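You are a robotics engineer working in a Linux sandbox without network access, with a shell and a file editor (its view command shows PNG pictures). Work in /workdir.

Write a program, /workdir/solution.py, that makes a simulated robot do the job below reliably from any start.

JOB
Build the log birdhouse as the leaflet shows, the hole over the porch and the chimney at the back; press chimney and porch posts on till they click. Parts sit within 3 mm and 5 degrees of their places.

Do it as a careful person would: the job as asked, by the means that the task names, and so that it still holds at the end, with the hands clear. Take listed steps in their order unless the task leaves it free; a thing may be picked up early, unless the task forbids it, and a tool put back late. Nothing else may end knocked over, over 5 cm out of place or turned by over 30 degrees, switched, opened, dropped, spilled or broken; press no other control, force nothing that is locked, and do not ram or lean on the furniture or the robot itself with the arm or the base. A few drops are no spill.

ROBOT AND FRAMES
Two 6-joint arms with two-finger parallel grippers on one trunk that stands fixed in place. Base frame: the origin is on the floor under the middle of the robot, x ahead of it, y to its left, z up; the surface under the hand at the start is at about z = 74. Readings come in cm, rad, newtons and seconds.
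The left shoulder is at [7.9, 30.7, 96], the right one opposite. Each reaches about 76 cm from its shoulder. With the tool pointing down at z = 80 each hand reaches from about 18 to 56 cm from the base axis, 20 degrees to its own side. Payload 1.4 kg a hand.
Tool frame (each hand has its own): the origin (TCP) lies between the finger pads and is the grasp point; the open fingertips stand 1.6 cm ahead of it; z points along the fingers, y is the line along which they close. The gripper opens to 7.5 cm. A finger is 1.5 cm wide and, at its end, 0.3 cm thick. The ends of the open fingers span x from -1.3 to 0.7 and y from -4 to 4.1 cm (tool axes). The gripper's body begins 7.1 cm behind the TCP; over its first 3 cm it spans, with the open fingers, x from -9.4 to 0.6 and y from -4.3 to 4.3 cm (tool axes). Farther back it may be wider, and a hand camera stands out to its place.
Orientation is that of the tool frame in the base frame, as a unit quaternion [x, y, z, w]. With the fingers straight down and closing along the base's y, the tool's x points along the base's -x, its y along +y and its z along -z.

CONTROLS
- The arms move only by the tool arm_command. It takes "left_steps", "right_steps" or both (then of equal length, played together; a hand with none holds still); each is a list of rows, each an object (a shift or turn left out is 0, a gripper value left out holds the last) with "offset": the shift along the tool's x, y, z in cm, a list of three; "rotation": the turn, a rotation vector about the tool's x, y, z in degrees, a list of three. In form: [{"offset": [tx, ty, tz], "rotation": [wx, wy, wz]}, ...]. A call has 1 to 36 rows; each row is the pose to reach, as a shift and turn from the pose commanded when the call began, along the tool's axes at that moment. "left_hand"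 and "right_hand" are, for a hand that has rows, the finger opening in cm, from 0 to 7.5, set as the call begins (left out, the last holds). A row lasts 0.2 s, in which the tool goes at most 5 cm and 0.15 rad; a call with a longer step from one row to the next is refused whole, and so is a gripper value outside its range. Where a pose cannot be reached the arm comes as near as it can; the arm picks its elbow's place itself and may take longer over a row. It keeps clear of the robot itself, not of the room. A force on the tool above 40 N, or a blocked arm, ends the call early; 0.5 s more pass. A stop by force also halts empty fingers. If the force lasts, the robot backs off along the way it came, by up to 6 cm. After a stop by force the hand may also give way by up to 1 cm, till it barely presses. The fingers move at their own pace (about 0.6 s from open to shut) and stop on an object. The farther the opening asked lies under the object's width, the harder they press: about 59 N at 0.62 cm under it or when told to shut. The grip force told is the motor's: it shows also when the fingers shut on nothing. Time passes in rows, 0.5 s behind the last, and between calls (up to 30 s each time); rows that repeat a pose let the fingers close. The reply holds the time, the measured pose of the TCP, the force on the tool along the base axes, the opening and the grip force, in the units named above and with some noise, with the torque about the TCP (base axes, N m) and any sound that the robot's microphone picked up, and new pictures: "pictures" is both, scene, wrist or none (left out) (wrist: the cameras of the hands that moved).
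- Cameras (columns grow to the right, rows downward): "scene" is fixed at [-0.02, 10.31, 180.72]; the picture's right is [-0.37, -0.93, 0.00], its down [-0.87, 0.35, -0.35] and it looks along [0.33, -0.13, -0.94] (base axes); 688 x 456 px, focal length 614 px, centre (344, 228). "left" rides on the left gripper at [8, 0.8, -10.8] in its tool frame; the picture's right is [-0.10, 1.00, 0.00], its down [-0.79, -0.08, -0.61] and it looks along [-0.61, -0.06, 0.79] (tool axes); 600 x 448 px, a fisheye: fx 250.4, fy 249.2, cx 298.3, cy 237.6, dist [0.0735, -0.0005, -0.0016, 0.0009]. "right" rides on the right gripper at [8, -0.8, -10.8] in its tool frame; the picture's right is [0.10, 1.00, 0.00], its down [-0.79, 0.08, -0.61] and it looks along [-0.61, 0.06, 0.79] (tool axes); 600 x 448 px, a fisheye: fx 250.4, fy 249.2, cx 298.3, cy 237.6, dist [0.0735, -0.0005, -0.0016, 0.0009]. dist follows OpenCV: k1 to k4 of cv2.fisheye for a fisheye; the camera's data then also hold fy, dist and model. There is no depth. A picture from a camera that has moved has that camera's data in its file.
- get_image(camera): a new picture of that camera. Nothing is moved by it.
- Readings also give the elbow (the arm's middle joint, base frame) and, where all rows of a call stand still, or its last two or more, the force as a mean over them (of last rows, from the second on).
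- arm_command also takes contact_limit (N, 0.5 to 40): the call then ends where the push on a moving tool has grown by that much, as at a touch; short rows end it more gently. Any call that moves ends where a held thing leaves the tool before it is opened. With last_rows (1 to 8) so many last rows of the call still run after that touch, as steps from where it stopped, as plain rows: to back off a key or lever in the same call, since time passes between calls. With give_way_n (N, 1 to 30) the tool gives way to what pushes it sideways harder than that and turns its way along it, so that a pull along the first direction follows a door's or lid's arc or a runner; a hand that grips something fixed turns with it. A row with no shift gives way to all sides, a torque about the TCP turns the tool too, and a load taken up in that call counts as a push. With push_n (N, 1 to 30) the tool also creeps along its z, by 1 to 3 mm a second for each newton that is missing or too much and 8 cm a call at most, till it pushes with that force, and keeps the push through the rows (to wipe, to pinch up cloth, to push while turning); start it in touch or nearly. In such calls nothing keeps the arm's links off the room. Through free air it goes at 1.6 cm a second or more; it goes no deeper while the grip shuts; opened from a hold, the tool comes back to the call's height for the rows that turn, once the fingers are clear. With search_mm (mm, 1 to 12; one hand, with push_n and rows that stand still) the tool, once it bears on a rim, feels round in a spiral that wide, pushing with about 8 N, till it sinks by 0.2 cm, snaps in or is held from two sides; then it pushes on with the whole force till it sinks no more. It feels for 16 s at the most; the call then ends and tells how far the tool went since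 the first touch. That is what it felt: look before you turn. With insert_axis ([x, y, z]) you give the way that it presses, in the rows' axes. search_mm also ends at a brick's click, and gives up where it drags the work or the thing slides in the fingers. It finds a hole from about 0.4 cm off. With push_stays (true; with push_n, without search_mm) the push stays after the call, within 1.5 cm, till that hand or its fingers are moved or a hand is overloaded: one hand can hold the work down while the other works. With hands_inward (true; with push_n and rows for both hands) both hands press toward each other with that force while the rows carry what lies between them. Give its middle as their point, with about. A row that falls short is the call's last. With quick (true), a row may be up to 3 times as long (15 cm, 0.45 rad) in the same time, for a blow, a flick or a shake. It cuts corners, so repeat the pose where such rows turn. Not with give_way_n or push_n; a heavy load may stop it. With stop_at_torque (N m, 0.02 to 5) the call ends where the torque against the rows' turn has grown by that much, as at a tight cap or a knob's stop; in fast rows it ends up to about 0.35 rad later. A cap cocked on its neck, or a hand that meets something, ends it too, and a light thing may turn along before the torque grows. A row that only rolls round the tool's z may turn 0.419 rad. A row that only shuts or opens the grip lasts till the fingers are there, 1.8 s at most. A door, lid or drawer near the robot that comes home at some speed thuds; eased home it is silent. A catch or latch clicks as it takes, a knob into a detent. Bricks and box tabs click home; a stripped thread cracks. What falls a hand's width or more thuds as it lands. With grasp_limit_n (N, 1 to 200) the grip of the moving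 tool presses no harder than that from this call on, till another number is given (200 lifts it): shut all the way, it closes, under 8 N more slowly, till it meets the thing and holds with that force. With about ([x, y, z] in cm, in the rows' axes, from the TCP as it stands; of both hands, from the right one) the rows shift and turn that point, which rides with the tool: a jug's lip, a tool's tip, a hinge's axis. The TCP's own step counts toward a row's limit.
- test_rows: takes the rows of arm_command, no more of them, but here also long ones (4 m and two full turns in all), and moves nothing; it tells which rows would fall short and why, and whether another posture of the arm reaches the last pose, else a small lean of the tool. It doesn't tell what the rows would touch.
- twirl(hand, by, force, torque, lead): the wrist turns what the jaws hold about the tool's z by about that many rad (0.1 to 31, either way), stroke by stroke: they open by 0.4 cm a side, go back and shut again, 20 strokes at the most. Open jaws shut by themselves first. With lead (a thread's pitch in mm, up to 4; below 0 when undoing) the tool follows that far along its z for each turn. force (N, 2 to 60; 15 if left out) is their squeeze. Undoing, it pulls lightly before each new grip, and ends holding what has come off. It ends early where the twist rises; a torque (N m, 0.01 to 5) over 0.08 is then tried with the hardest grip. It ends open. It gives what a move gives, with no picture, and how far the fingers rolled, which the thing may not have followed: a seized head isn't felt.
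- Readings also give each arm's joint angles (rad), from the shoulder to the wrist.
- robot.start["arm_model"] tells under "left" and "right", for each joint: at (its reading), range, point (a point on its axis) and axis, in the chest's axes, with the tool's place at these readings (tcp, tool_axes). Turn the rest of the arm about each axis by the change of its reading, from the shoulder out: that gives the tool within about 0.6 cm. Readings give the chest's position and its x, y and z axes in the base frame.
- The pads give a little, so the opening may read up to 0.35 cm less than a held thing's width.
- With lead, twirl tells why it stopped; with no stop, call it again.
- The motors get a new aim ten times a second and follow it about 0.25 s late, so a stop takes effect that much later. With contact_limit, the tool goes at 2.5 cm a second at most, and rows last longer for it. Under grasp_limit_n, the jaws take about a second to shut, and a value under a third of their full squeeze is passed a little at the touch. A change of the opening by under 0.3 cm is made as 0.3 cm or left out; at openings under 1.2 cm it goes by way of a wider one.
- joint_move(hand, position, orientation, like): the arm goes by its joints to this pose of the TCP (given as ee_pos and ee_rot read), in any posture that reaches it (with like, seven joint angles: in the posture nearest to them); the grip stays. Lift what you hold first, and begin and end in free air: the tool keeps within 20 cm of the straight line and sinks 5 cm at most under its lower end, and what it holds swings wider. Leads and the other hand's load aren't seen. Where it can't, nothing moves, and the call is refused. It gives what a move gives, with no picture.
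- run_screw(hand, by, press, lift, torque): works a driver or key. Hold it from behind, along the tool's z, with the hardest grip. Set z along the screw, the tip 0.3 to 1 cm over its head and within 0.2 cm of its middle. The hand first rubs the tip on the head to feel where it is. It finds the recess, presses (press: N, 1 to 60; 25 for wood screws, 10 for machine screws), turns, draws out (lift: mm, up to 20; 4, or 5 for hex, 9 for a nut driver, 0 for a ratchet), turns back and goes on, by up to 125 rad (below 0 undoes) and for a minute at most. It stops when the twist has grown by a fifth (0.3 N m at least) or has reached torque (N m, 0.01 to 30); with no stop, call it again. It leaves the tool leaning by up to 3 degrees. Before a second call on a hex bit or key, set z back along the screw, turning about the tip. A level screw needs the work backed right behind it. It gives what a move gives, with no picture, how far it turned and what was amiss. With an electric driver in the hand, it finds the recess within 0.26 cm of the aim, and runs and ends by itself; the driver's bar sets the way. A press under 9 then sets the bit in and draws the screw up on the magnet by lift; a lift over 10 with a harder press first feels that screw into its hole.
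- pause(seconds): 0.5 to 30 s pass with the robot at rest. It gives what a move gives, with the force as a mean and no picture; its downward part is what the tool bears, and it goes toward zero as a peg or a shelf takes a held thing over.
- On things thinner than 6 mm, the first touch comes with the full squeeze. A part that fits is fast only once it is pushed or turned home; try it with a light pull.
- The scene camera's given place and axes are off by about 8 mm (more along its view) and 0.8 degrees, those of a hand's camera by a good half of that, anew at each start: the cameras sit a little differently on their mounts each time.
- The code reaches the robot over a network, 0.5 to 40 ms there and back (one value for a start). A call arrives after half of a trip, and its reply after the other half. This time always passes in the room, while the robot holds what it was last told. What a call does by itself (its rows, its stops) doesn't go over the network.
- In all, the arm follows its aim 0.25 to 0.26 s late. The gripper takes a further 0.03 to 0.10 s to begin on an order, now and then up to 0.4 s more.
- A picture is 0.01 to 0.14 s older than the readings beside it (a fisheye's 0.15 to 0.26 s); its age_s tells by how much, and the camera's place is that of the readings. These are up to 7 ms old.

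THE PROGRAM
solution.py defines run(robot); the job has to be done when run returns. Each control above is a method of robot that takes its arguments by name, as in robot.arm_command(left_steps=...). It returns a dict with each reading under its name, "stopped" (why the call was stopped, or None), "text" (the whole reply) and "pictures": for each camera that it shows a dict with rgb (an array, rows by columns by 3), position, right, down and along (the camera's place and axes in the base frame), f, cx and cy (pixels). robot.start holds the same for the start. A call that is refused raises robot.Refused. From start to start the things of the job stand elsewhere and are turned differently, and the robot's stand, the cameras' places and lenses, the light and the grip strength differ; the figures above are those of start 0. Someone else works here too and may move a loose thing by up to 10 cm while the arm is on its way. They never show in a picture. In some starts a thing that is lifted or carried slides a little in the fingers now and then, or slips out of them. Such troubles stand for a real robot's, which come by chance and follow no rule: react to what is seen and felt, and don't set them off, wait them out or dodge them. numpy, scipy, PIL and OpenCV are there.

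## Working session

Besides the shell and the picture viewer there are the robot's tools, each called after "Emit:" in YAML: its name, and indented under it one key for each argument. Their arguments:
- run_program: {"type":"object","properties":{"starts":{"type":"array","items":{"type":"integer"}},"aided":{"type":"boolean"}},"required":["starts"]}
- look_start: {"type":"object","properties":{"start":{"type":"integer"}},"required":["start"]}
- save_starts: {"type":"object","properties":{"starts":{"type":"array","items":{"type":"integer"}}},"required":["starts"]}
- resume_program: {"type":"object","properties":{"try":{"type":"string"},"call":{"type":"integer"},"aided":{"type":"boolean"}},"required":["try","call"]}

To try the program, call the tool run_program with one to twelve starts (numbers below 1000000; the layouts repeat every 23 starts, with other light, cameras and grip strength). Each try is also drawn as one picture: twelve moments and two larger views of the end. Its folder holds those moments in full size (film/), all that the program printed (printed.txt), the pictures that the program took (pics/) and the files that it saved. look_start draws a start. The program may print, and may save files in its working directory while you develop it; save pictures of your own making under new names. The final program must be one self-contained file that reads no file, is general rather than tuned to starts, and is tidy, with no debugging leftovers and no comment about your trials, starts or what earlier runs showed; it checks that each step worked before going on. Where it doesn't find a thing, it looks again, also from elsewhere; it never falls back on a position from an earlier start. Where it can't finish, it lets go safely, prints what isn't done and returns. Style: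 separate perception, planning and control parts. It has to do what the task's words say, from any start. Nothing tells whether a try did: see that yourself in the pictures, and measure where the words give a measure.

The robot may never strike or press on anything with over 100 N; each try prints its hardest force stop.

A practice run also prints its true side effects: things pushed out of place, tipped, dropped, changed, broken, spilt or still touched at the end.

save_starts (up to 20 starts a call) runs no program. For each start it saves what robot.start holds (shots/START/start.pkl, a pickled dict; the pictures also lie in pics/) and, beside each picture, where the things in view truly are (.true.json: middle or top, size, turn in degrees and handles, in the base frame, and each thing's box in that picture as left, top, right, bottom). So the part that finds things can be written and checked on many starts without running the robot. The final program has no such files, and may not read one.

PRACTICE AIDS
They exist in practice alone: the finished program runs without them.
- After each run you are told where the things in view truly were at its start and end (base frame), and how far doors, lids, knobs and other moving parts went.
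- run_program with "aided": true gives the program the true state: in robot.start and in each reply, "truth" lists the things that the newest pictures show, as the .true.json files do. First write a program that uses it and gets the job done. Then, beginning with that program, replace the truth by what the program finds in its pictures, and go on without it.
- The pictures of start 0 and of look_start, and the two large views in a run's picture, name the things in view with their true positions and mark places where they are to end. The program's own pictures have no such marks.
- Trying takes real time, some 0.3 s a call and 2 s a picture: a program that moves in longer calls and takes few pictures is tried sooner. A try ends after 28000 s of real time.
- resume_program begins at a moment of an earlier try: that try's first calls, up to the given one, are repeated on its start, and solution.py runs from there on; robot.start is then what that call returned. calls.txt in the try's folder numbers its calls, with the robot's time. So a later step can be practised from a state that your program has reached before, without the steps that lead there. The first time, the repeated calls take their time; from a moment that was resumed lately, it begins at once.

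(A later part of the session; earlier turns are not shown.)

```bash
cd /workdir; sed -n 401,730p src/40_perception.py
```

```text
        for rests in (r for r in kind.rests if missing(kind)):
            for score, where in itertools.islice(chart.candidates(kind, rests[0]), sought[kind] + 6):
                if score < 0.2 or not missing(kind):
                    break
                thing = confirm(views, [Thing(kind, where @ rest) for rest in rests], found + list(known))
                thing.merit = thing.support + 0.5 * score
                if thing.support > 0.8 and score > 0.5 and is_free(thing):
                    found.append(thing)
                    chart.erase(thing)
                else:
                    doubtful.append(thing)
    doubtful.sort(key=lambda thing: -thing.merit)
    for thing in doubtful:
        if thing.support > 0.66 and missing(thing.kind) and is_free(thing):
            found.append(thing)
    doubtful = [thing for thing in doubtful if missing(thing.kind) and is_free(thing)]
    sure = [thing for thing in found if settle_details(views, thing, wanted, found + list(known))]
    sure = [thing for thing in sure if sum(other.kind is thing.kind for other in sure) <= wanted[thing.kind]]
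    return sure, [thing for thing in found if thing not in sure] + doubtful


def likely_places(ground, doubtful, wanted, known):
    """Where to look for parts that are wanted: at doubtful finds, and at unexplained patches of about their size."""
    areas = [np.prod(np.sort(kind.shape.high - kind.shape.low)[1:]) for kind in wanted]
    patches = [place for area, place in ground.blobs if 0.25 * min(areas) < area < 3 * max(areas)]
    places = [(2 * thing.support, thing.middle) for thing in doubtful if thing.support > 0.38]
    places += [(1.0, place) for place in patches]
    middles = np.array([thing.middle for thing in known])
    places.sort(key=lambda lead: norm(middles - lead[1]).min() / 25 - lead[0])
    return [place for _, place in places if abs(place[Y]) < 58 and place[X] < 76]


def settle_details(views, thing, wanted, others):
    """Tells which gable it is and which way round the roof stands; False if the views leave that open."""
    others = [other for other in others if other is not thing]
    if thing.kind in GABLES:
        kinds = [kind for kind in GABLES if wanted[kind]]
        if len(kinds) > 1:
            hole = entrance_evidence(views, thing, others)
            if hole is None:
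                return False
            kinds = [FRONT_GABLE if hole > 0.4 else BACK_GABLE]
        thing.kind, thing.shape = kinds[0], kinds[0].shape
    elif thing.kind is ROOF:
        peg = peg_evidence(views, thing, others)
        thing.pose = thing.pose @ HALF_TURN if peg < 0 else thing.pose
        return abs(peg) > 0.15
    return True


def peg_evidence(views, roof, others):
    """How much brighter the place of the roof's light peg looks than the same place at the other end."""
    ends = np.array([[(0, end * CHIMNEY_Y + y, RIDGE + 0.6) for y in (-0.15, 0, 0.15)] for end in (1, -1)])
    contrasts = []
    for view in best_views(views, roof, others, 6):
        points = apply(Fit([view], [roof], others, NEARBY, FINE).pose, ends.reshape(-1, 3))
        if view.shows(points).all():
            here, there = sample(view.tones, view.project(points).reshape(2, 3, 2))[..., 0].mean(1)
            contrasts.append(np.log((here + 10) / (there + 10)))
    return np.mean(contrasts) if contrasts else 0.0


def entrance_evidence(views, gable, others):
    """How much of an entrance hole's rim the views confirm on a gable; None if none shows its face."""
    trial, scores = Thing(FRONT_GABLE, gable.pose), []
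    for view in views:
        if abs(unit(view.eye - gable.middle) @ gable.pose[:3, Y]) > 0.35 and norm(view.eye - gable.middle) < 50:
            fit = Fit([view], [trial], others, NEARBY, FINE)
            for edges in fit.edges if fit.support > 0.4 else ():
                on_rim = norm(edges.points[:, [X, Z]] - (0, 2.8)) < 1.5
                if on_rim.sum() > 18:
                    scores.append(edges.agreement(fit.relative(edges))[on_rim].mean())
    return np.median(scores) if scores else None


def fit_part(views, thing, others, spread, reaches=COARSE[1:]):
    """Fits a part. A log is also tried one notch's edge farther along, where it looks much the same."""
    best = Fit(views, [thing], others, spread, reaches, restarts=3)
    if thing.kind in LOGS and best.support < 0.93:
        shifted = [Fit(views, [thing.at(best.pose @ shift(x))], others, spread) for x in (1.1, -1.1)]
        best = max([best] + shifted, key=lambda fit: fit.support)
    return best


def confirm(views, guesses, others):
    """Fits each guess at one thing on the table and returns the best, with its support.

    A tall thing hides the table behind it, so it may stand nearer than it seemed.
    """
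    chosen, height = best_views(views, guesses[0], others, 3), guesses[0].middle[Z] - TABLE
    nearer = unit(sum((view.eye - guesses[0].middle) * (1, 1, 0) for view in chosen) + np.zeros(3))
    spread, fits = ON_TABLE * np.r_[0.7, 0.7, 1, 1, 1, 0.7], []
    for step in np.arange(0, 0.7 * height, 1.3):
        if not fits or max(fit.support for fit in fits) < 0.66:
            fits += [fit_part(chosen, guess.at(pose(p=step * nearer) @ guess.pose), others, spread) for guess in guesses]
    best = max(fits, key=lambda fit: fit.support)
    thing = guesses[0].at(level(guesses[0].at(best.pose)))
    thing.support = best.support if colour_share(chosen, thing, others) > 0.4 else 0
    return thing


def register(view, things):
    """Corrects a view's camera pose, from scratch, by the known things; tells whether that worked."""
    view.wobble = np.zeros(6)
    view.place()
    near = sorted((t for t in things if view.shows(t.middle[None])[0]), key=lambda t: norm(t.middle - view.eye))[:7]
    if len(near) < 2:
        return False
    fit = Fit([view], near, [t for t in things if t not in near], NEARBY * 2, COARSE[1:], restarts=6)
    if fit.support > 0.6:
        view.wobble = to_twist(inverse(view.camera) @ near[0].pose @ inverse(fit.pose) @ view.camera)
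        view.place()
    return fit.support > 0.6


def has_gone(view, thing, others):
    """Whether a view clearly shows bare table where a thing was."""
    probes = apply(thing.pose, thing.kind.hull.points)
    probes = probes + 0.3 * (probes.mean(0) - probes)
    shown = probes[view.shows(probes)]
    shown = shown[~view.hidden(shown, others)]
    if norm(thing.middle - view.eye) > 35 or len(shown) < 0.6 * len(probes):
        return False
    return sample(view.colours, view.project(shown)[None])[0, :, SOLID].mean() < 0.3


def sight_part(view, thing, others):
    """Fits a loose part in a close view. A small part may also lie the other way round."""
    spread, guesses = NEARBY * (2, 2, 0.8, 1, 1, 4), [thing]
    if thing.kind in (CHIMNEY, POST):
        about_middle = pose(p=thing.middle)
        guesses.append(thing.at(about_middle @ HALF_TURN @ inverse(about_middle) @ thing.pose))
    return max((fit_part([view], guess, others, spread, COARSE) for guess in guesses), key=lambda fit: fit.support)


def sight_held(view, held):
    """Fits the part in the hand; if it has slid, starts from several poses that the pads allow."""
    pads = view.tool @ shift(z=0.8)
    best = Fit([view], [held.at(view.tool @ held.pose)], (), IN_HAND, COARSE, pads, restarts=4)
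    for x, z, tilt in sorted(itertools.product((0, 0.8, -0.8), (0, 0.5), (0, 8, -8, 18, -18)), key=norm)[1:]:
        if best.support > 0.7:
            break
        start = pads @ shift(x, 0, z) @ spin(Y, tilt * DEG) @ shift(z=-0.8) @ held.pose
        fit = Fit([view], [held.at(start)], (), IN_HAND * 2, COARSE, pads, restarts=2)
        best = fit if fit.support > best.support + 0.05 else best
    return best


def sight_house(view, house, others):
    return Fit([view], house, others, NEARBY * (2, 2, 1, 1, 1, 2), COARSE, restarts=6)


def lock_on_floor(view, near, turns):
    """A sure fit of the floor near a pose in a view whose camera may be some degrees off, or None."""
    def fit(start):
        plate = Thing(FLOOR, start)
        plate.shape = FLOOR.hull
        spread = FREE * (3, 3, 3, 0.7, 0.7, 1)
        start = Fit([view], [plate], spread=spread, reaches=(36, 28, 20, 14, 9, 6), finder=Outline).pose
        start = Fit([view], [Thing(FLOOR, start)], spread=FREE, reaches=COARSE[1:4]).pose
        return Fit([view], [Thing(FLOOR, start)], spread=FREE, restarts=6)

    def starts():
        yield from (near @ rest for rest in turns)
        chart = Map([view], (), near[:2, 3] - 18, near[:2, 3] + 18, heights=(PLATE - 0.3,))
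        where = next(chart.candidates(FLOOR, pose()))[1]
        where = min((where @ rest for rest in FLOOR.rests[0]), key=lambda start: gap(start, near)[1])
        yield from (where @ rest for rest in turns)

    return next((f for f in map(fit, starts()) if f.support > 0.72 and f.count > 250), None)


def refind_house(view, house, others):
    """A sure fit of the house in a view, when it may have been shifted and turned a good way; or None."""
    near = house[0].pose
    chart = Map([view], others, near[:2, 3] - 22, near[:2, 3] + 22, heights=(PLATE - 0.3,))
    where = next(chart.candidates(FLOOR, pose()))[1]
    where = min((where @ rest for rest in FLOOR.rests[0]), key=lambda start: gap(start, near)[1])
    nearer = unit((view.eye - where[:3, 3]) * (1, 1, 0))
    for start in [near] + [pose(p=step * nearer) @ where for step in (0, 1.5, 3)]:
        body = [thing.at(start @ inverse(near) @ thing.pose) for thing in house]
        fit = Fit([view], body, others, ON_TABLE * (2, 2, 2, 2, 2, 1), (20, 14) + COARSE, restarts=12)
        if fit.support > 0.62:
            return fit
    return None


def measure_mount(model, views):
    """Finds the camera's true mount from the fingers; returns the information on it."""
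    prior = np.diag(model.SPREAD[model.MOUNT] ** -2)
    fingers = [Edges(view, *finger_edges(view.opening)) for view in views]
    for reach in (14, 10) + COARSE + FINE:
        stiffness, pull = prior, -prior @ model.errors[model.MOUNT]
        for edges in fingers:
            mount = edges.view.given_mount @ model.mount_error()
            edges.search(inverse(mount), reach)
            matrix, vector = edges.equations(inverse(mount), 0.5 * reach)
            carry = adjoint(mount)
            stiffness, pull = stiffness + carry.T @ matrix @ carry, pull - carry.T @ vector
        model.errors[model.MOUNT] += np.linalg.solve(stiffness, pull)
    return stiffness


class Calibration:
    """Fits the arms' errors and the poses of things on the table to what many views show."""

    def __init__(self, models, mount_information):
        self.models, self.size = list(models), len(ArmModel.SPREAD)
        self.expected = [model.errors.copy() for model in self.models]
        self.priors = [np.diag(ArmModel.SPREAD ** -2) for _ in self.models]
        for prior, information in zip(self.priors, mount_information):
            prior[ArmModel.MOUNT, ArmModel.MOUNT] = information
        self.sightings = []

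    def run(self, views):
        """Calibrates on the floor, then on the logs too. Returns the floor, or None if the views disagree."""
        floor = self.start_on_floor(views)
        if floor is None:
            return None
        things = [floor] + find_parts(views, Counter({kind: kind.count for kind in LOGS}), [floor])[0]
        if np.mean([register(view, things) for view in views]) < 0.65:
            return None
        self.refine(views, things, (3, 3, 2, 2))
        return floor

    def start_on_floor(self, views):
        """Finds the floor with each arm and fits both arms to it. Returns it, or None."""
        floors = {}
        for model in self.models * 2:
            if not floors.get(model):
                hints = [floor.pose for floor in floors.values() if floor]
                floors[model] = self._lock_on([view for view in views if view.model is model], hints)
        if not all(floors.values()):
            return None
        floor = floors[self.models[0]]
        self.sightings = [(view, floor, *rest) for view, _, *rest in self.sightings]
        self.solve(4)
        for view in views:
            view.place()
        return floor

    def _lock_on(self, views, hints):
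        chart, before = Map(views, (), (18, -36), (76, 36), heights=(PLATE - 0.3,)), list(self.sightings)
        for where in hints + [where for _, where in itertools.islice(chart.candidates(FLOOR, pose()), 3)]:
            floor, locked = Thing(FLOOR, where), []
            ranked = best_views(views, floor, (), 7)
            for view in ranked + ranked:
                if view in locked:
                    continue
                if not locked and view not in ranked[:5]:
                    break
                view.place()
                fit = lock_on_floor(view, floor.pose, FLOOR.rests[0][:1 if locked else 4])
                if fit:
                    if not locked:
                        floor.pose = level(floor.at(fit.pose))
                    locked.append(view)
                    self.add(floor, fit.edges[0], fit.relative(fit.edges[0]))
                    self.solve(2)
            if len(locked) >= 3:
                return floor
            self.sightings = list(before)
        return None

    def add(self, thing, edges, relative, tolerance=0.8):
        self.sightings.append((edges.view, thing, relative, *edges.equations(relative, tolerance)))

    def refine(self, views, things, reaches):
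        """Looks for the things' edges in all views and fits everything to them, again and again."""
        seen = [(thing, Edges.of(view, [thing], [t for t in things if t is not thing]))
                for view in views for thing in things if norm(thing.middle - view.eye) < 48]
        seen = [(thing, edges) for thing, edges in seen if len(edges.points) > 20]
        for reach in reaches:
            self.sightings = []
            for thing, edges in seen:
                relative = inverse(edges.view.camera) @ thing.pose
                edges.search(relative, reach)
                if reach > 2 or edges.agreement(relative).mean() > 0.35:
                    self.add(thing, edges, relative, 0.4 * reach)
            self.solve(1)

    def solve(self, rounds):
        views = list(dict.fromkeys(s[0] for s in self.sightings))
        things = list(dict.fromkeys(s[1] for s in self.sightings))
        sizes = [self.size] * len(self.models) + [6] * len(views) + [3] * len(things)
        index = dict(zip(self.models + views + things, np.split(np.arange(sum(sizes)), np.cumsum(sizes)[:-1])))
        for _ in range(rounds):
            step = np.linalg.solve(*self._equations(views, things, index, sum(sizes)))
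            for model in self.models:
                model.errors += step[index[model]]
            for view in views:
                view.wobble += step[index[view]]
                view.place()
            for thing in things:
                x, y, yaw = step[index[thing]]
                thing.pose = pose(turn(Z, yaw) @ thing.pose[:3, :3], thing.pose[:3, 3] + (x, y, 0))

    def _equations(self, views, things, index, size):
        stiffness, pull = np.eye(size) * 1e-2, np.zeros(size)

        def add(keys, jacobian, matrix, vector):
            where = np.concatenate([index[key] for key in keys])
            stiffness[np.ix_(where, where)] += jacobian.T @ matrix @ jacobian
            pull[where] += jacobian.T @ vector

        for model, prior, expected in zip(self.models, self.priors, self.expected):
            add([model], np.eye(self.size), prior, prior @ (expected - model.errors))
        slopes = {}
        for view in views:
            weight = np.diag(WOBBLE ** -2) / (1 + ((view.wobble / WOBBLE) ** 2).sum() / 40)
            add([view], np.eye(6), weight, -weight @ view.wobble)
            cameras = np.array([view.camera_for(view.model.errors + 1e-5 * e) for e in np.eye(self.size + 1, self.size)])
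            slopes[view] = np.c_[to_twist(inverse(cameras[-1]) @ cameras[:-1]).T * 1e5, np.eye(6)]
        for view, thing, seen, matrix, vector in self.sightings:
            relative = inverse(view.camera) @ thing.pose
            jacobian = np.c_[-adjoint(inverse(relative)) @ slopes[view],
                             adjoint(pose(thing.pose[:3, :3].T))[:, [0, 1, 5]]]
            add([view.model, view, thing], jacobian, matrix, vector - matrix @ to_twist(inverse(seen) @ relative))
        return stiffness, pull
```

```bash
cd /workdir; cat src/50_planning.py
```

```text
# =============================================================================
# Planning: free room, routes, grips, and places to put things
# =============================================================================

ROBOT_BODY = Shape([block(-20, 16, -43, 43, 79, 87)] + [turned([(8.5, 80), (8.5, 112)], (6, y)) for y in (30, -30)],
                   step=20)
TRANSIT_MARGIN = 1.6
HOVER = 3.5                     # height over a grip from which the hand looks and comes down
TIP = shift(-0.1, 0, -1.55)     # the TCP as seen from the middle of the fingertips


class Room:
    """What the hands keep clear of: known things, and foreign ground of unknown height."""

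    def __init__(self, things, ground=None, body=True):
        self.things, self.ground, self.body = list(things), ground, body

    def without(self, *things):
        return Room([thing for thing in self.things if thing not in things], self.ground, self.body)

    def with_(self, *things):
        return Room(self.things + list(things), self.ground, self.body)

    def clearance(self, tools, balls, limit=TRANSIT_MARGIN):
        """For each tool pose, how far its balls stay from known things and from foreign ground."""
        points = apply(tools, balls[:, :3]).reshape(-1, 3)
        radii = np.resize(balls[:, 3], len(points))
        free = np.minimum(points[:, Z] - TABLE, radii + limit)
        low, high = points.min(0) - radii.max() - limit, points.max(0) + radii.max() + limit
        if self.body and low[X] < ROBOT_BODY.high[X]:
            free = ROBOT_BODY.distance(points, free)
        for thing in self.things:
            corners = apply(thing.pose, thing.shape.corners)
            if (corners.min(0) < high).all() and (corners.max(0) > low).all():
                free = thing.shape.distance(apply(inverse(thing.pose), points), free)
        foreign = radii + limit if self.ground is None else self.ground.from_foreign(points)
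        both = np.minimum(np.stack([free, foreign], -1) - radii[:, None], limit)
        return both.reshape(tools.shape[:-2] + (len(balls), 2)).min(-2)


def hand_outline(model, opening, held=None):
    """Balls round a hand and what it holds (a thing in the tool frame), widened for their uncertainty."""
    balls = hand_balls(opening, model.mount())
    balls[:, 3] += 0.06 + 0.025 * norm(balls[:, [X, Z]] - (0, 1.6))
    if held is None:
        return balls
    points = apply(held.pose, held.shape.points[::3])
    return np.vstack([balls, np.insert(points, 3, 0.2, axis=1)])


def detours(model, tool):
    """Poses higher up, farther back or more upright than a tool pose."""
    offset = tool[:2, 3] - model.base[:2]
    inward, backward = -np.r_[unit(offset), 0], np.cross(tool[:3, Y], (0, 0, -1))
    ways = [0 * inward, 7 * inward, 15 * inward, 9 * backward, 18 * backward]
    poses = [pose(p=way + (0, 0, up)) @ tool for way in ways for up in (0.5, 3, 7, 12)]
    swing, roll = model.solve(tool)[0][[0, 5]]
    poses += [aim(np.r_[model.base[:2] - inward[:2] * out, z], swing / DEG, 20) @ spin(Z, -roll * share)
              for out, z in ((34, 97), (42, 99), (40, 106)) for share in (0, 1)]
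    return poses


def joint_line(model, first, last, step):
    """Joint angles on the straight way between two postures, about step cm apart at the hand."""
    distance, angle = gap(*model.chain([first, last])[0])
    count = int(max(distance + 12 * angle, 30 * np.abs(last - first).max()) / step) + 2
    return first + np.outer(np.linspace(0, 1, count), last - first)


def plan_route(model, room, balls, start, goal):
    """The corners, as joint angles, of a clear way between two true tool poses, or None."""
    tools = np.array([start, goal] + detours(model, start) + detours(model, goal))
    angles, reach = model.angles_for(tools)
    clear = room.clearance(tools, balls)
    needed = np.minimum(clear - 0.15, TRANSIT_MARGIN - 0.15)
    usable = (reach > 0.03) & (clear[:, 0] > 1.0) & (clear[:, 1] >= needed[:2, 1].min())
    usable[:2] = True
    angles, needed = angles[usable], needed[usable]
    lengths = norm((angles[:, None] - angles) * (1.5, 1, 1, 0.7, 0.7, 0.4)) + 0.2
    checked = set()
    while True:
        total, parents = dijkstra(lengths, indices=1, return_predecessors=True)
        if np.isinf(total[0]):
            return None
        path = [0]
        while path[-1] != 1:
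            path.append(parents[path[-1]])
        for a, b in zip(path, path[1:]):
            if (a, b) not in checked:
                way = model.true_pose(model.chain(joint_line(model, angles[a], angles[b], 1.5))[0])
                if (room.clearance(way, balls) < np.minimum(needed[a], needed[b])).any():
                    lengths[a, b] = lengths[b, a] = 0
                    break
                checked.add((a, b))
        else:
            return angles[path]


class Grips:
    """The ways to hold a kind of part: tool poses in its frame, widths and costs.

    The firm ones serve for building, the makeshift ones only to fetch a part nearer.
    """

    def __init__(self, firm, makeshift=()):
        firm = list(firm)
        tools, self.widths, self.costs = map(np.array, zip(*firm, *makeshift))
        self.tools, self.firm = tools @ TIP, np.arange(len(tools)) < len(firm)
        self.costs[~self.firm] += 2.5


def tips_at(x, y, lowest, yaw, pitch):
    """The fingertips over a point, with their lower corner at a height."""
    return aim((x, y, lowest + 0.47 * abs(np.sin(pitch * DEG))), yaw, pitch)


def grips_along(places, lowest, width, yaw=0):
    """Grips from above on the sides of a part that runs along its x, or at a yaw to that."""
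    for place, pitch in itertools.product(places, range(-20, 60, 5)):
        yield spin(Z, yaw * DEG) @ tips_at(place, 0, lowest, 0, pitch), width, 0.4 * abs(place) + ((pitch - 15) / 35) ** 2


def grips_on_log_end(shape):
    """One finger goes into a notch, the other beyond the log's end."""
    for end, pitch in itertools.product((1, -1), (10, 25, 35, 45, 50)):
        yield tips_at(end * (shape.high[X] - 0.6), 0.15, 0.6, 90, pitch), 1.2, 0.5


def grips_on_roof_peg():
    for yaw, pitch in itertools.product(range(0, 360, 30), (20, 35, 50)):
        yield tips_at(0, CHIMNEY_Y, RIDGE + 0.25, yaw, pitch) @ shift(-0.2), 0.6, 0.0


def grips_on_stub(height, width, depth):
    """Grips on a small upright part; laid on its side, it is met at a pitch 90 degrees less."""
    for pitch in range(40, 75, 5):
        yield aim((0, 0, height), 0, pitch) @ shift(z=depth), width, ((pitch - 55) / 15) ** 2


def grips_on_lying_stub(shape):
    """Grips along a small lying part, a little skew to it, and from end to end."""
    length, width = shape.high[Z], 2 * shape.high[X]
    upright = shift(z=0.45 * length) @ spin(Y, -np.pi / 2)
    for pitch in (0, 20, 35, 44, 49):
        for way, skew in itertools.product((0, 180), (0, 18, -18, 35, -35)):
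            tips = tips_at(0, 0, -0.36 * width, way + skew, pitch)
            yield upright @ tips, width + abs(skew) / 22, (skew / 20) ** 2 - 2
        for way in (1, -1):
            yield upright @ tips_at(0.05 * length, way * pitch / 120, -0.38 * width, way * 90, pitch), length, 0.0


def grips_on_dowels():
    for x, y, z in itertools.product((DOWEL_X, -DOWEL_X), (DOWEL_Y, -DOWEL_Y), (6.5, 9.9)):
        for yaw, pitch in itertools.product(range(0, 360, 30), (15, 35, 50)):
            yield tips_at(x, HOUSE_Y + y, z, yaw, pitch) @ shift(0.1, 0, 0.2), 0.6, 0.3 * (z - 6.5)


LONG_GRIPS = Grips(grips_along((0, 1, -1, 2, -2), -0.6, 2.0), grips_on_log_end(LONG_SHAPE))
SHORT_GRIPS = Grips(grips_along((0, 1, -1), -0.6, 2.0), grips_on_log_end(SHORT_SHAPE))
GABLE_GRIPS = Grips(grips_along((0.3,), 5.0, 1.6))
GRIPS = {
    FLOOR: Grips(grips_on_dowels()),
    LONG_PLAIN: LONG_GRIPS, LONG_GREEN: LONG_GRIPS, SHORT_PLAIN: SHORT_GRIPS, SHORT_GREEN: SHORT_GRIPS,
    FRONT_GABLE: GABLE_GRIPS, BACK_GABLE: GABLE_GRIPS,
    ROOF: Grips(itertools.chain(*(grips_along((0.3, -0.7), 8.75, 1.8, yaw) for yaw in (90, -90))), grips_on_roof_peg()),
    CHIMNEY: Grips(grips_on_stub(1.55, 2.5, 0.6), grips_on_lying_stub(CHIMNEY_SHAPE)),
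    POST: Grips(grips_on_stub(2.2, 1.6, 0.24), grips_on_lying_stub(POST_SHAPE)),
}


def reach_costs(model, tools, rise):
    """How awkward tool poses are for an arm, also when raised; infinite where it can't get."""
    costs = np.full(tools.shape[:-2], np.inf)
    likely = (tools[..., Z, Z] < -0.35) & (norm(tools[..., :2, 3] - model.base[:2]) < 76)
    angles, reach = model.angles_for(tools[likely])
    reach = np.minimum(reach, model.angles_for(raised(tools[likely], rise))[1])
    fine = (reach > 0.05) & (angles[:, 2] < 140 * DEG)
    costs[likely] = np.where(fine, 0.12 / np.maximum(reach, 0.05) + 0.15 * (angles[:, 4:] ** 2).sum(1), np.inf)
    return costs


class Hold:
    """One arm's hand on a part at one place."""

    def __init__(self, model, thing, tool, width, opening, cost):
        self.model, self.thing, self.tool = model, thing, tool
        self.width, self.opening, self.cost = width, opening, cost

    @property
    def grip(self):
        return inverse(self.thing.pose) @ self.tool


def find_holds(models, room, thing, rise=HOVER, only=None):
    """The best clear hold for each arm and grip, keyed by both; the room includes the thing."""
    grips, holds, only = GRIPS[thing.kind], {}, only and set(only)
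    poses = thing.pose @ thing.kind.symmetries
    tools = poses[:, None] @ grips.tools
    for model in models:
        costs = reach_costs(model, tools, rise)
        if only is not None:
            costs[:, [(model, index) not in only for index in range(len(grips.costs))]] = np.inf
        for width in np.unique(grips.widths):
            which = np.argwhere(np.isfinite(costs) & (grips.widths == width))
            for spare, penalty in ((1.7, 0), (1.2, 0.3), (0.8, 1.0)):
                if not len(which):
                    break
                way = raised(tools[tuple(which.T)], np.linspace(0, rise, int(rise / 3) + 2)[:, None])
                clear = room.clearance(way, hand_outline(model, width + spare), 1.0).min(0)
                for (side, index), (known, foreign) in zip(which, clear):
                    cost = costs[side, index] + penalty + 4 * max(0.15 - known, 0) + 0.7 * (1 - foreign)
                    best = holds.get((model, index))
                    if known > 0 and (best is None or cost < best.cost):
                        holds[model, index] = Hold(model, thing.at(poses[side]), tools[side, index], width,
                                                   width + spare, cost)
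                which = which[(clear[:, 0] < 0.15) & (clear[:, 0] > -0.6)]
    return holds


class Move:
    """Takes a part with one hold and sets it down elsewhere with the same grip."""

    def __init__(self, thing, take, give, cost):
        self.thing, self.take, self.give, self.cost = thing, take, give, cost


def direct_move(thing, takes, gives):
    costs = GRIPS[thing.kind].costs
    moves = [Move(thing, take, gives[key], take.cost + gives[key].cost + costs[key[1]])
             for key, take in takes.items() if key in gives]
    return min(moves, key=lambda move: move.cost, default=None)


def clear_grips(model, things, thing, rise):
    """Grip numbers and tool poses that fit on a thing among others, whatever the arm can reach."""
    grips, rows = GRIPS[thing.kind], []
    tools = (thing.pose @ thing.kind.symmetries)[:, None] @ grips.tools
    for width in np.unique(grips.widths):
        which = np.argwhere((tools[..., Z, Z] < -0.35) & (grips.widths == width))
        if len(which):
            way = raised(tools[tuple(which.T)], np.linspace(0, rise, 3)[:, None])
            clear = Room(things + [thing], body=False).clearance(way, hand_outline(model, width + 1.2), 0.5)
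            rows += list(which[clear.min(0)[:, 0] > 0.02])
    sides, indices = np.array(rows, int).reshape(-1, 2).T
    return indices, tools[sides, indices]


def travel_costs(model, tools, rise):
    """Reach costs that also rule out a wrist or a camera too near the robot's body."""
    costs, balls = reach_costs(model, tools, rise), hand_outline(model, 2.0)
    fine = np.isfinite(costs)
    if fine.any():
        bulk = balls[balls[:, 3] > 2.3]
        clear = ROBOT_BODY.distance(apply(tools[fine], bulk[:, :3]).reshape(-1, 3), 10).reshape(-1, len(bulk)) - bulk[:, 3]
        costs[fine] += np.where(clear.min(1) > 1.5, np.maximum(4 - clear.min(1), 0), np.inf)
    return costs


def footprint(thing, spacing=1.5):
    """Points that cover the ground under a thing."""
    corners = apply(thing.pose, thing.shape.corners) * (1, 1, 0)
    outline = corners[ConvexHull(corners[:, :2]).vertices]
    rim = np.vstack([np.linspace(a, b, int(norm(b - a) / spacing) + 1, endpoint=False)
                     for a, b in zip(outline, np.roll(outline, 1, axis=0))])
    rim = rim[np.unique((rim / 0.6).round(), axis=0, return_index=True)[1]]
    return np.vstack([rim] + [rim[::2] + share * (rim.mean(0) - rim[::2]) for share in (0.35, 0.7)])


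class Spots:
    """The free places on the table for a part, and what it costs each arm and grip to get there."""

    def __init__(self, models, room, thing, keep_off):
        rest, ground = rest_of(thing), room.ground
        places = itertools.product(np.arange(ground.near_edge + 2, 60, 2.5), np.arange(-46, 50, 2.5), [TABLE])
        yaws = np.arange(0, np.pi if thing.kind in LOGS + GABLES else 2 * np.pi, 30 * DEG)
        flats = pose(turn(Z, yaws)[:, None], np.array(list(places))).reshape(-1, 4, 4)
        points = apply(flats, footprint(thing.at(rest)))
        field = np.minimum(ground.field(room.without(thing).things + list(keep_off)), ground.foreign)
        free = np.minimum(ground.lookup(field, points).min(1), points[..., X].min(1) - ground.near_edge + 1.8)
        chosen = np.flatnonzero(free > 1.3)
        chosen = np.random.default_rng(len(chosen)).permutation(chosen)[:700]
        self.things = [thing.at(flat @ rest) for flat in flats[chosen]]
        self.crowding = 0.6 * np.maximum(3 - free[chosen], 0)
        indices, tools = clear_grips(models[0], [], thing.at(raised(rest, TABLE)), 0.0)
        tools = flats[chosen] @ raised(tools, -TABLE)[:, None]
        self.costs = {}
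        for model in models:
            for index, costs in zip(indices, travel_costs(model, tools, HOVER)):
                self.costs[model, index] = np.minimum(costs, self.costs.get((model, index), np.inf))
        self.grip_costs = GRIPS[thing.kind].costs

    def cheapest(self, ends):
        """For each spot, the least cost of a move between it and one of the ends: costs keyed like holds."""
        options = [self.costs[key] + self.grip_costs[key[1]] + cost for key, cost in ends.items() if key in self.costs]
        return np.min(options + [np.full(len(self.things), np.inf)], axis=0) + self.crowding


REGRIP = 3.0                    # cost of setting a part down and taking it again


def plan_stopover(models, room, thing, takes, gives, keep_off=()):
    """The first move of the cheapest way to the gives by way of the table; without gives, just out of the way."""
    spots, others = Spots(models, room, thing, keep_off), room.without(thing)
    if not spots.things:
        return None
    if gives:
        last = spots.cheapest({key: hold.cost for key, hold in gives.items()}) + REGRIP
        onward = np.minimum(last, spots.cheapest({key: (c + last).min() for key, c in spots.costs.items()}) + REGRIP)
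    else:
        last, onward = None, 0.03 * norm(np.array([spot.middle for spot in spots.things]) - thing.middle)
    total, moves = spots.cheapest({key: hold.cost for key, hold in takes.items()}) + onward, []
    poses = np.array([spot.pose for spot in spots.things])
    for _ in range(25):
        best = total.argmin()
        if np.isinf(total[best]) or len(moves) == 3:
            break
        spot = spots.things[best]
        holds = find_holds(models, others.with_(spot), spot, only=[*takes, *gives])
        move, rest = direct_move(thing, takes, holds), onward[best]
        if gives and rest == last[best]:
            second = direct_move(spot, holds, gives)
            rest = second.cost + REGRIP if second else np.inf
        if move and np.isfinite(rest):
            move.cost += rest + spots.crowding[best]
            moves.append(move)
        distance, angle = gap(poses, spot.pose)
        total[(distance < 4) & (angle < 0.6)] = np.inf
    return min(moves, key=lambda move: move.cost, default=None)


def firm_holds(models, room, goal, rise):
    firm = itertools.product(models, np.flatnonzero(GRIPS[goal.kind].firm))
    return find_holds(models, room.with_(goal), goal, rise, only=list(firm))


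def plan_unblocking(models, room, loose, target, is_free):
    """A move that takes away a loose part which keeps the hands from a target."""
    near = [thing for thing in loose if thing is not target and norm(thing.middle - target.middle) < 25]
    near.sort(key=lambda thing: norm(thing.middle - target.middle) - 2 * thing.middle[Z])
    culprits = [thing for thing in near if is_free(room.without(thing))]
    for thing in culprits or (near if is_free(room.without(*near)) else []):
        zone = target.at(target.pose)
        zone.shape = Shape([block(-9, 9, -9, 9, -9, 9)], step=20)
        move = plan_stopover(models, room, thing, find_holds(models, room, thing), {}, [zone, thing])
        if move:
            return move
    return None


def plan_delivery(models, room, candidates, goal, rise):
    """The next move that brings one of the candidates toward a goal, and whether it gets there."""
    gives = firm_holds(models, room, goal, rise)
    if not gives:
        return None, False
    takes = {thing: find_holds(models, room, thing) for thing in candidates}
    direct = min(filter(None, (direct_move(thing, takes[thing], gives) for thing in candidates)),
                 key=lambda move: move.cost, default=None)
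    if direct and direct.cost < 4 + REGRIP:
        return direct, True
    graspable = sorted((t for t in candidates if takes[t]), key=lambda t: min(h.cost for h in takes[t].values()))
    stopovers = (plan_stopover(models, room, thing, takes[thing], gives, [goal]) for thing in graspable)
    stopover = next(filter(None, stopovers), None)
    if direct and (stopover is None or direct.cost < stopover.cost + 1):
        return direct, True
    return stopover, False


def floor_way(start, goal, count=9):
    """Poses of the floor as it slides to a goal, or to each of several; it turns mostly toward the end."""
    shares = np.linspace(0, 1, count).reshape((-1,) + (1,) * (goal.ndim - 2))
    yaws = heading(start) + heading(inverse(start) @ goal) * shares ** 1.5
    return pose(turn(Z, yaws), start[:3, 3] + shares[..., None] * (goal[..., :3, 3] - start[:3, 3]))


def in_floors_way(way, thing, spare=0.9):
    """Whether a loose thing is where the floor slides, or crowds the place where it stops."""
    local = apply(inverse(way), footprint(thing, 3.0))
    beside = norm(np.maximum(np.abs(local[..., :2]) - FLOOR.hull.high[:2], 0)).min(-1)
    wanted = 2.5 * spare if thing.middle[Z] > TABLE + 2 else 0.0
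    return (beside.min(0) < np.minimum(spare, beside[0] - 0.1)) | (beside[-1] < wanted)


def house_before(seat, floor_pose):
    """The floor and what is built on it by the time that a seat is due."""
    return [Thing(FLOOR, floor_pose)] + [earlier.on(floor_pose) for earlier in SEATS[:SEATS.index(seat)]]


def last_seat(kind):
    return [seat for seat in SEATS if seat.kind is kind][-1]


def seat_costs(models, floors, seat, loose):
    """For each pose of the floor, the cost of the best way to fill a seat, with a change of hands if need be."""
    base, grips = shift(z=TABLE), GRIPS[seat.kind]
    indices, tools = clear_grips(models[0], house_before(seat, base), seat.on(base), seat.entry)
    lying_there = Thing(seat.kind, base @ seat.kind.rests[0][0])
    usable = np.flatnonzero(np.isin(indices, clear_grips(models[0], [], lying_there, 0.0)[0]) & grips.firm[indices])
    directions = np.c_[tools[usable, :3, Z] / 0.17, tools[usable, :3, X] / 0.5].round()
    usable = usable[np.unique(directions, axis=0, return_index=True)[1]]
    tools, best = floors[:, None] @ raised(tools[usable], -TABLE), np.full(len(floors), np.inf)
    for model in models:
        far = [model.outward * thing.middle[Y] < -10 for thing in loose if thing.kind is seat.kind]
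        costs = travel_costs(model, tools, seat.entry + 2) + grips.costs[indices[usable]]
        best = np.minimum(best, costs.min(1, initial=np.inf) + (REGRIP + 1) * np.mean(far or [0]))
    return best


def rank_sites(models, ground, floor, loose, seats):
    """Places for the floor from which the arms reach all the seats, and their costs."""
    places = np.array(list(itertools.product(np.arange(32, 55, 2), np.arange(-16, 17, 2), [TABLE])))
    yaws = heading(floor.pose) + np.arange(-180, 180, 12) * DEG
    sites = np.concatenate([floor.pose[None], pose(turn(Z, yaws)[:, None], places).reshape(-1, 4, 4)])
    distance, angle = gap(floor.pose, sites)
    costs = np.r_[-2 * REGRIP, np.zeros(len(sites) - 1)] + 0.1 * distance + 3 * angle
    outline = footprint(Thing(FLOOR, pose()), 4.0)
    costs[1:][apply(sites[1:], outline)[..., X].min(1) < ground.near_edge - 1] = np.inf
    for number, seat in enumerate(sorted(seats, key=lambda seat: not seat.clicks)):
        if number == min(2, len(seats) - 1):
            way = floor_way(floor.pose, sites)
            foreign = ground.lookup(ground.foreign, apply(way, outline)).min(-1)
            costs[foreign.min(0) < np.minimum(1.0, foreign[0] - 0.1)] = np.inf
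            costs += (REGRIP + 1) * sum(in_floors_way(way, thing) for thing in loose)
        keep = np.argsort(costs)[:min(np.isfinite(costs).sum(), 5000 if number < 3 else 1000 if number < 7 else 300)]
        if not len(keep):
            break
        sites, costs = sites[keep], costs[keep] + seat_costs(models, sites[keep], seat, loose)
    return sites, costs


def choose_site(models, room, house, seats):
    """Where the floor should stand, and which loose parts have to make way first; None if nowhere."""
    loose, best = room.without(*house).things, (np.inf, None)
    sites, costs = rank_sites(models, room.ground, house[0], loose, seats)
    holds = {}
    for thing in loose:
        later = [other for other in loose if PARTS.index(other.kind) > max(PARTS.index(thing.kind), len(LOGS) - 1)]
        holds[thing] = list(find_holds(models, Room([thing] + later, room.ground), thing).values())
    graspable = functools.cache(lambda thing: bool(find_holds(models, room, thing)))

    def walled_in(thing, site):
        walls = Room(house_before(last_seat(thing.kind), site))
        return norm(thing.middle - site[:3, 3]) < 35 and holds[thing] and not any(
            walls.clearance(hold.tool[None], hand_outline(hold.model, hold.opening))[0, 0] > 0.9
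            for hold in holds[thing])

    for index in np.argsort(costs)[:40]:
        if costs[index] < best[0]:
            way = floor_way(house[0].pose, sites[index])
            movers = [thing for thing in loose if in_floors_way(way, thing)]
            walled = [thing for thing in loose if thing not in movers and walled_in(thing, sites[index])]
            cost = costs[index] + (REGRIP + 1) * len(walled) + 20 * sum(not graspable(t) for t in movers + walled)
            best = min(best, (cost, (sites[index], movers + walled)), key=lambda option: option[0])
    return best[1]


def plan_slide(models, room, house, goal):
    """The hold on a dowel with which an arm slides the floor farthest toward a goal, and the floor's poses."""
    floor, best = house[0], (np.inf, None, None)
    way, loose = floor_way(floor.pose, goal, 17), room.without(*house)
    for hold in find_holds(models, room, floor, rise=DOWEL_TOP - 4).values():
        tools = way @ hold.grip
        costs = reach_costs(hold.model, tools, DOWEL_TOP - 4)
        count = int(np.cumprod(np.isfinite(costs)).sum())
        if count > 2:
            cost = hold.cost + costs[:count].max() + 0.8 * (len(way) - count) + 0.3 * (tools[0, Z, 3] - TABLE)
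            cost += 0.1 * np.abs(np.cross(unit(goal[:3, 3] - floor.pose[:3, 3]), tools[0, :3, 3] - floor.pose[:3, 3])[Z])
            if cost < best[0] and loose.clearance(tools[:count], hand_outline(hold.model, hold.opening))[:, 0].min() > 0.3:
                best = cost, hold, way[:count]
    return best[1:]


def look_poses(model, room, target, distance):
    """Clear tool poses whose camera has a point in full view, the most convenient first."""
    bearing = np.arctan2(*(target - model.base)[1::-1]) / DEG
    angles = np.array(list(itertools.product(range(-100, 101, 20), range(-15, 76, 15), (-25, 0, 25))))
    tools = np.array([aim((0, 0, 0), bearing + yaw, pitch, lean) for yaw, pitch, lean in angles])
    cameras = tools @ model.mount()
    rays = cameras[:, :3, :3] @ unit(np.array([0, -0.4, 1]))
    tools[:, :3, 3] = target - distance * rays - cameras[:, :3, 3]
    costs = reach_costs(model, tools, 0.0) + 3 * (1 + rays[:, Z])
    order = np.argsort(costs)[:np.isfinite(costs).sum()]
    if not len(order):
        return []
    clear = room.clearance(tools[order], hand_outline(model, WIDEST))
    return list(tools[order[(clear > 1.5).all(1)]])
```

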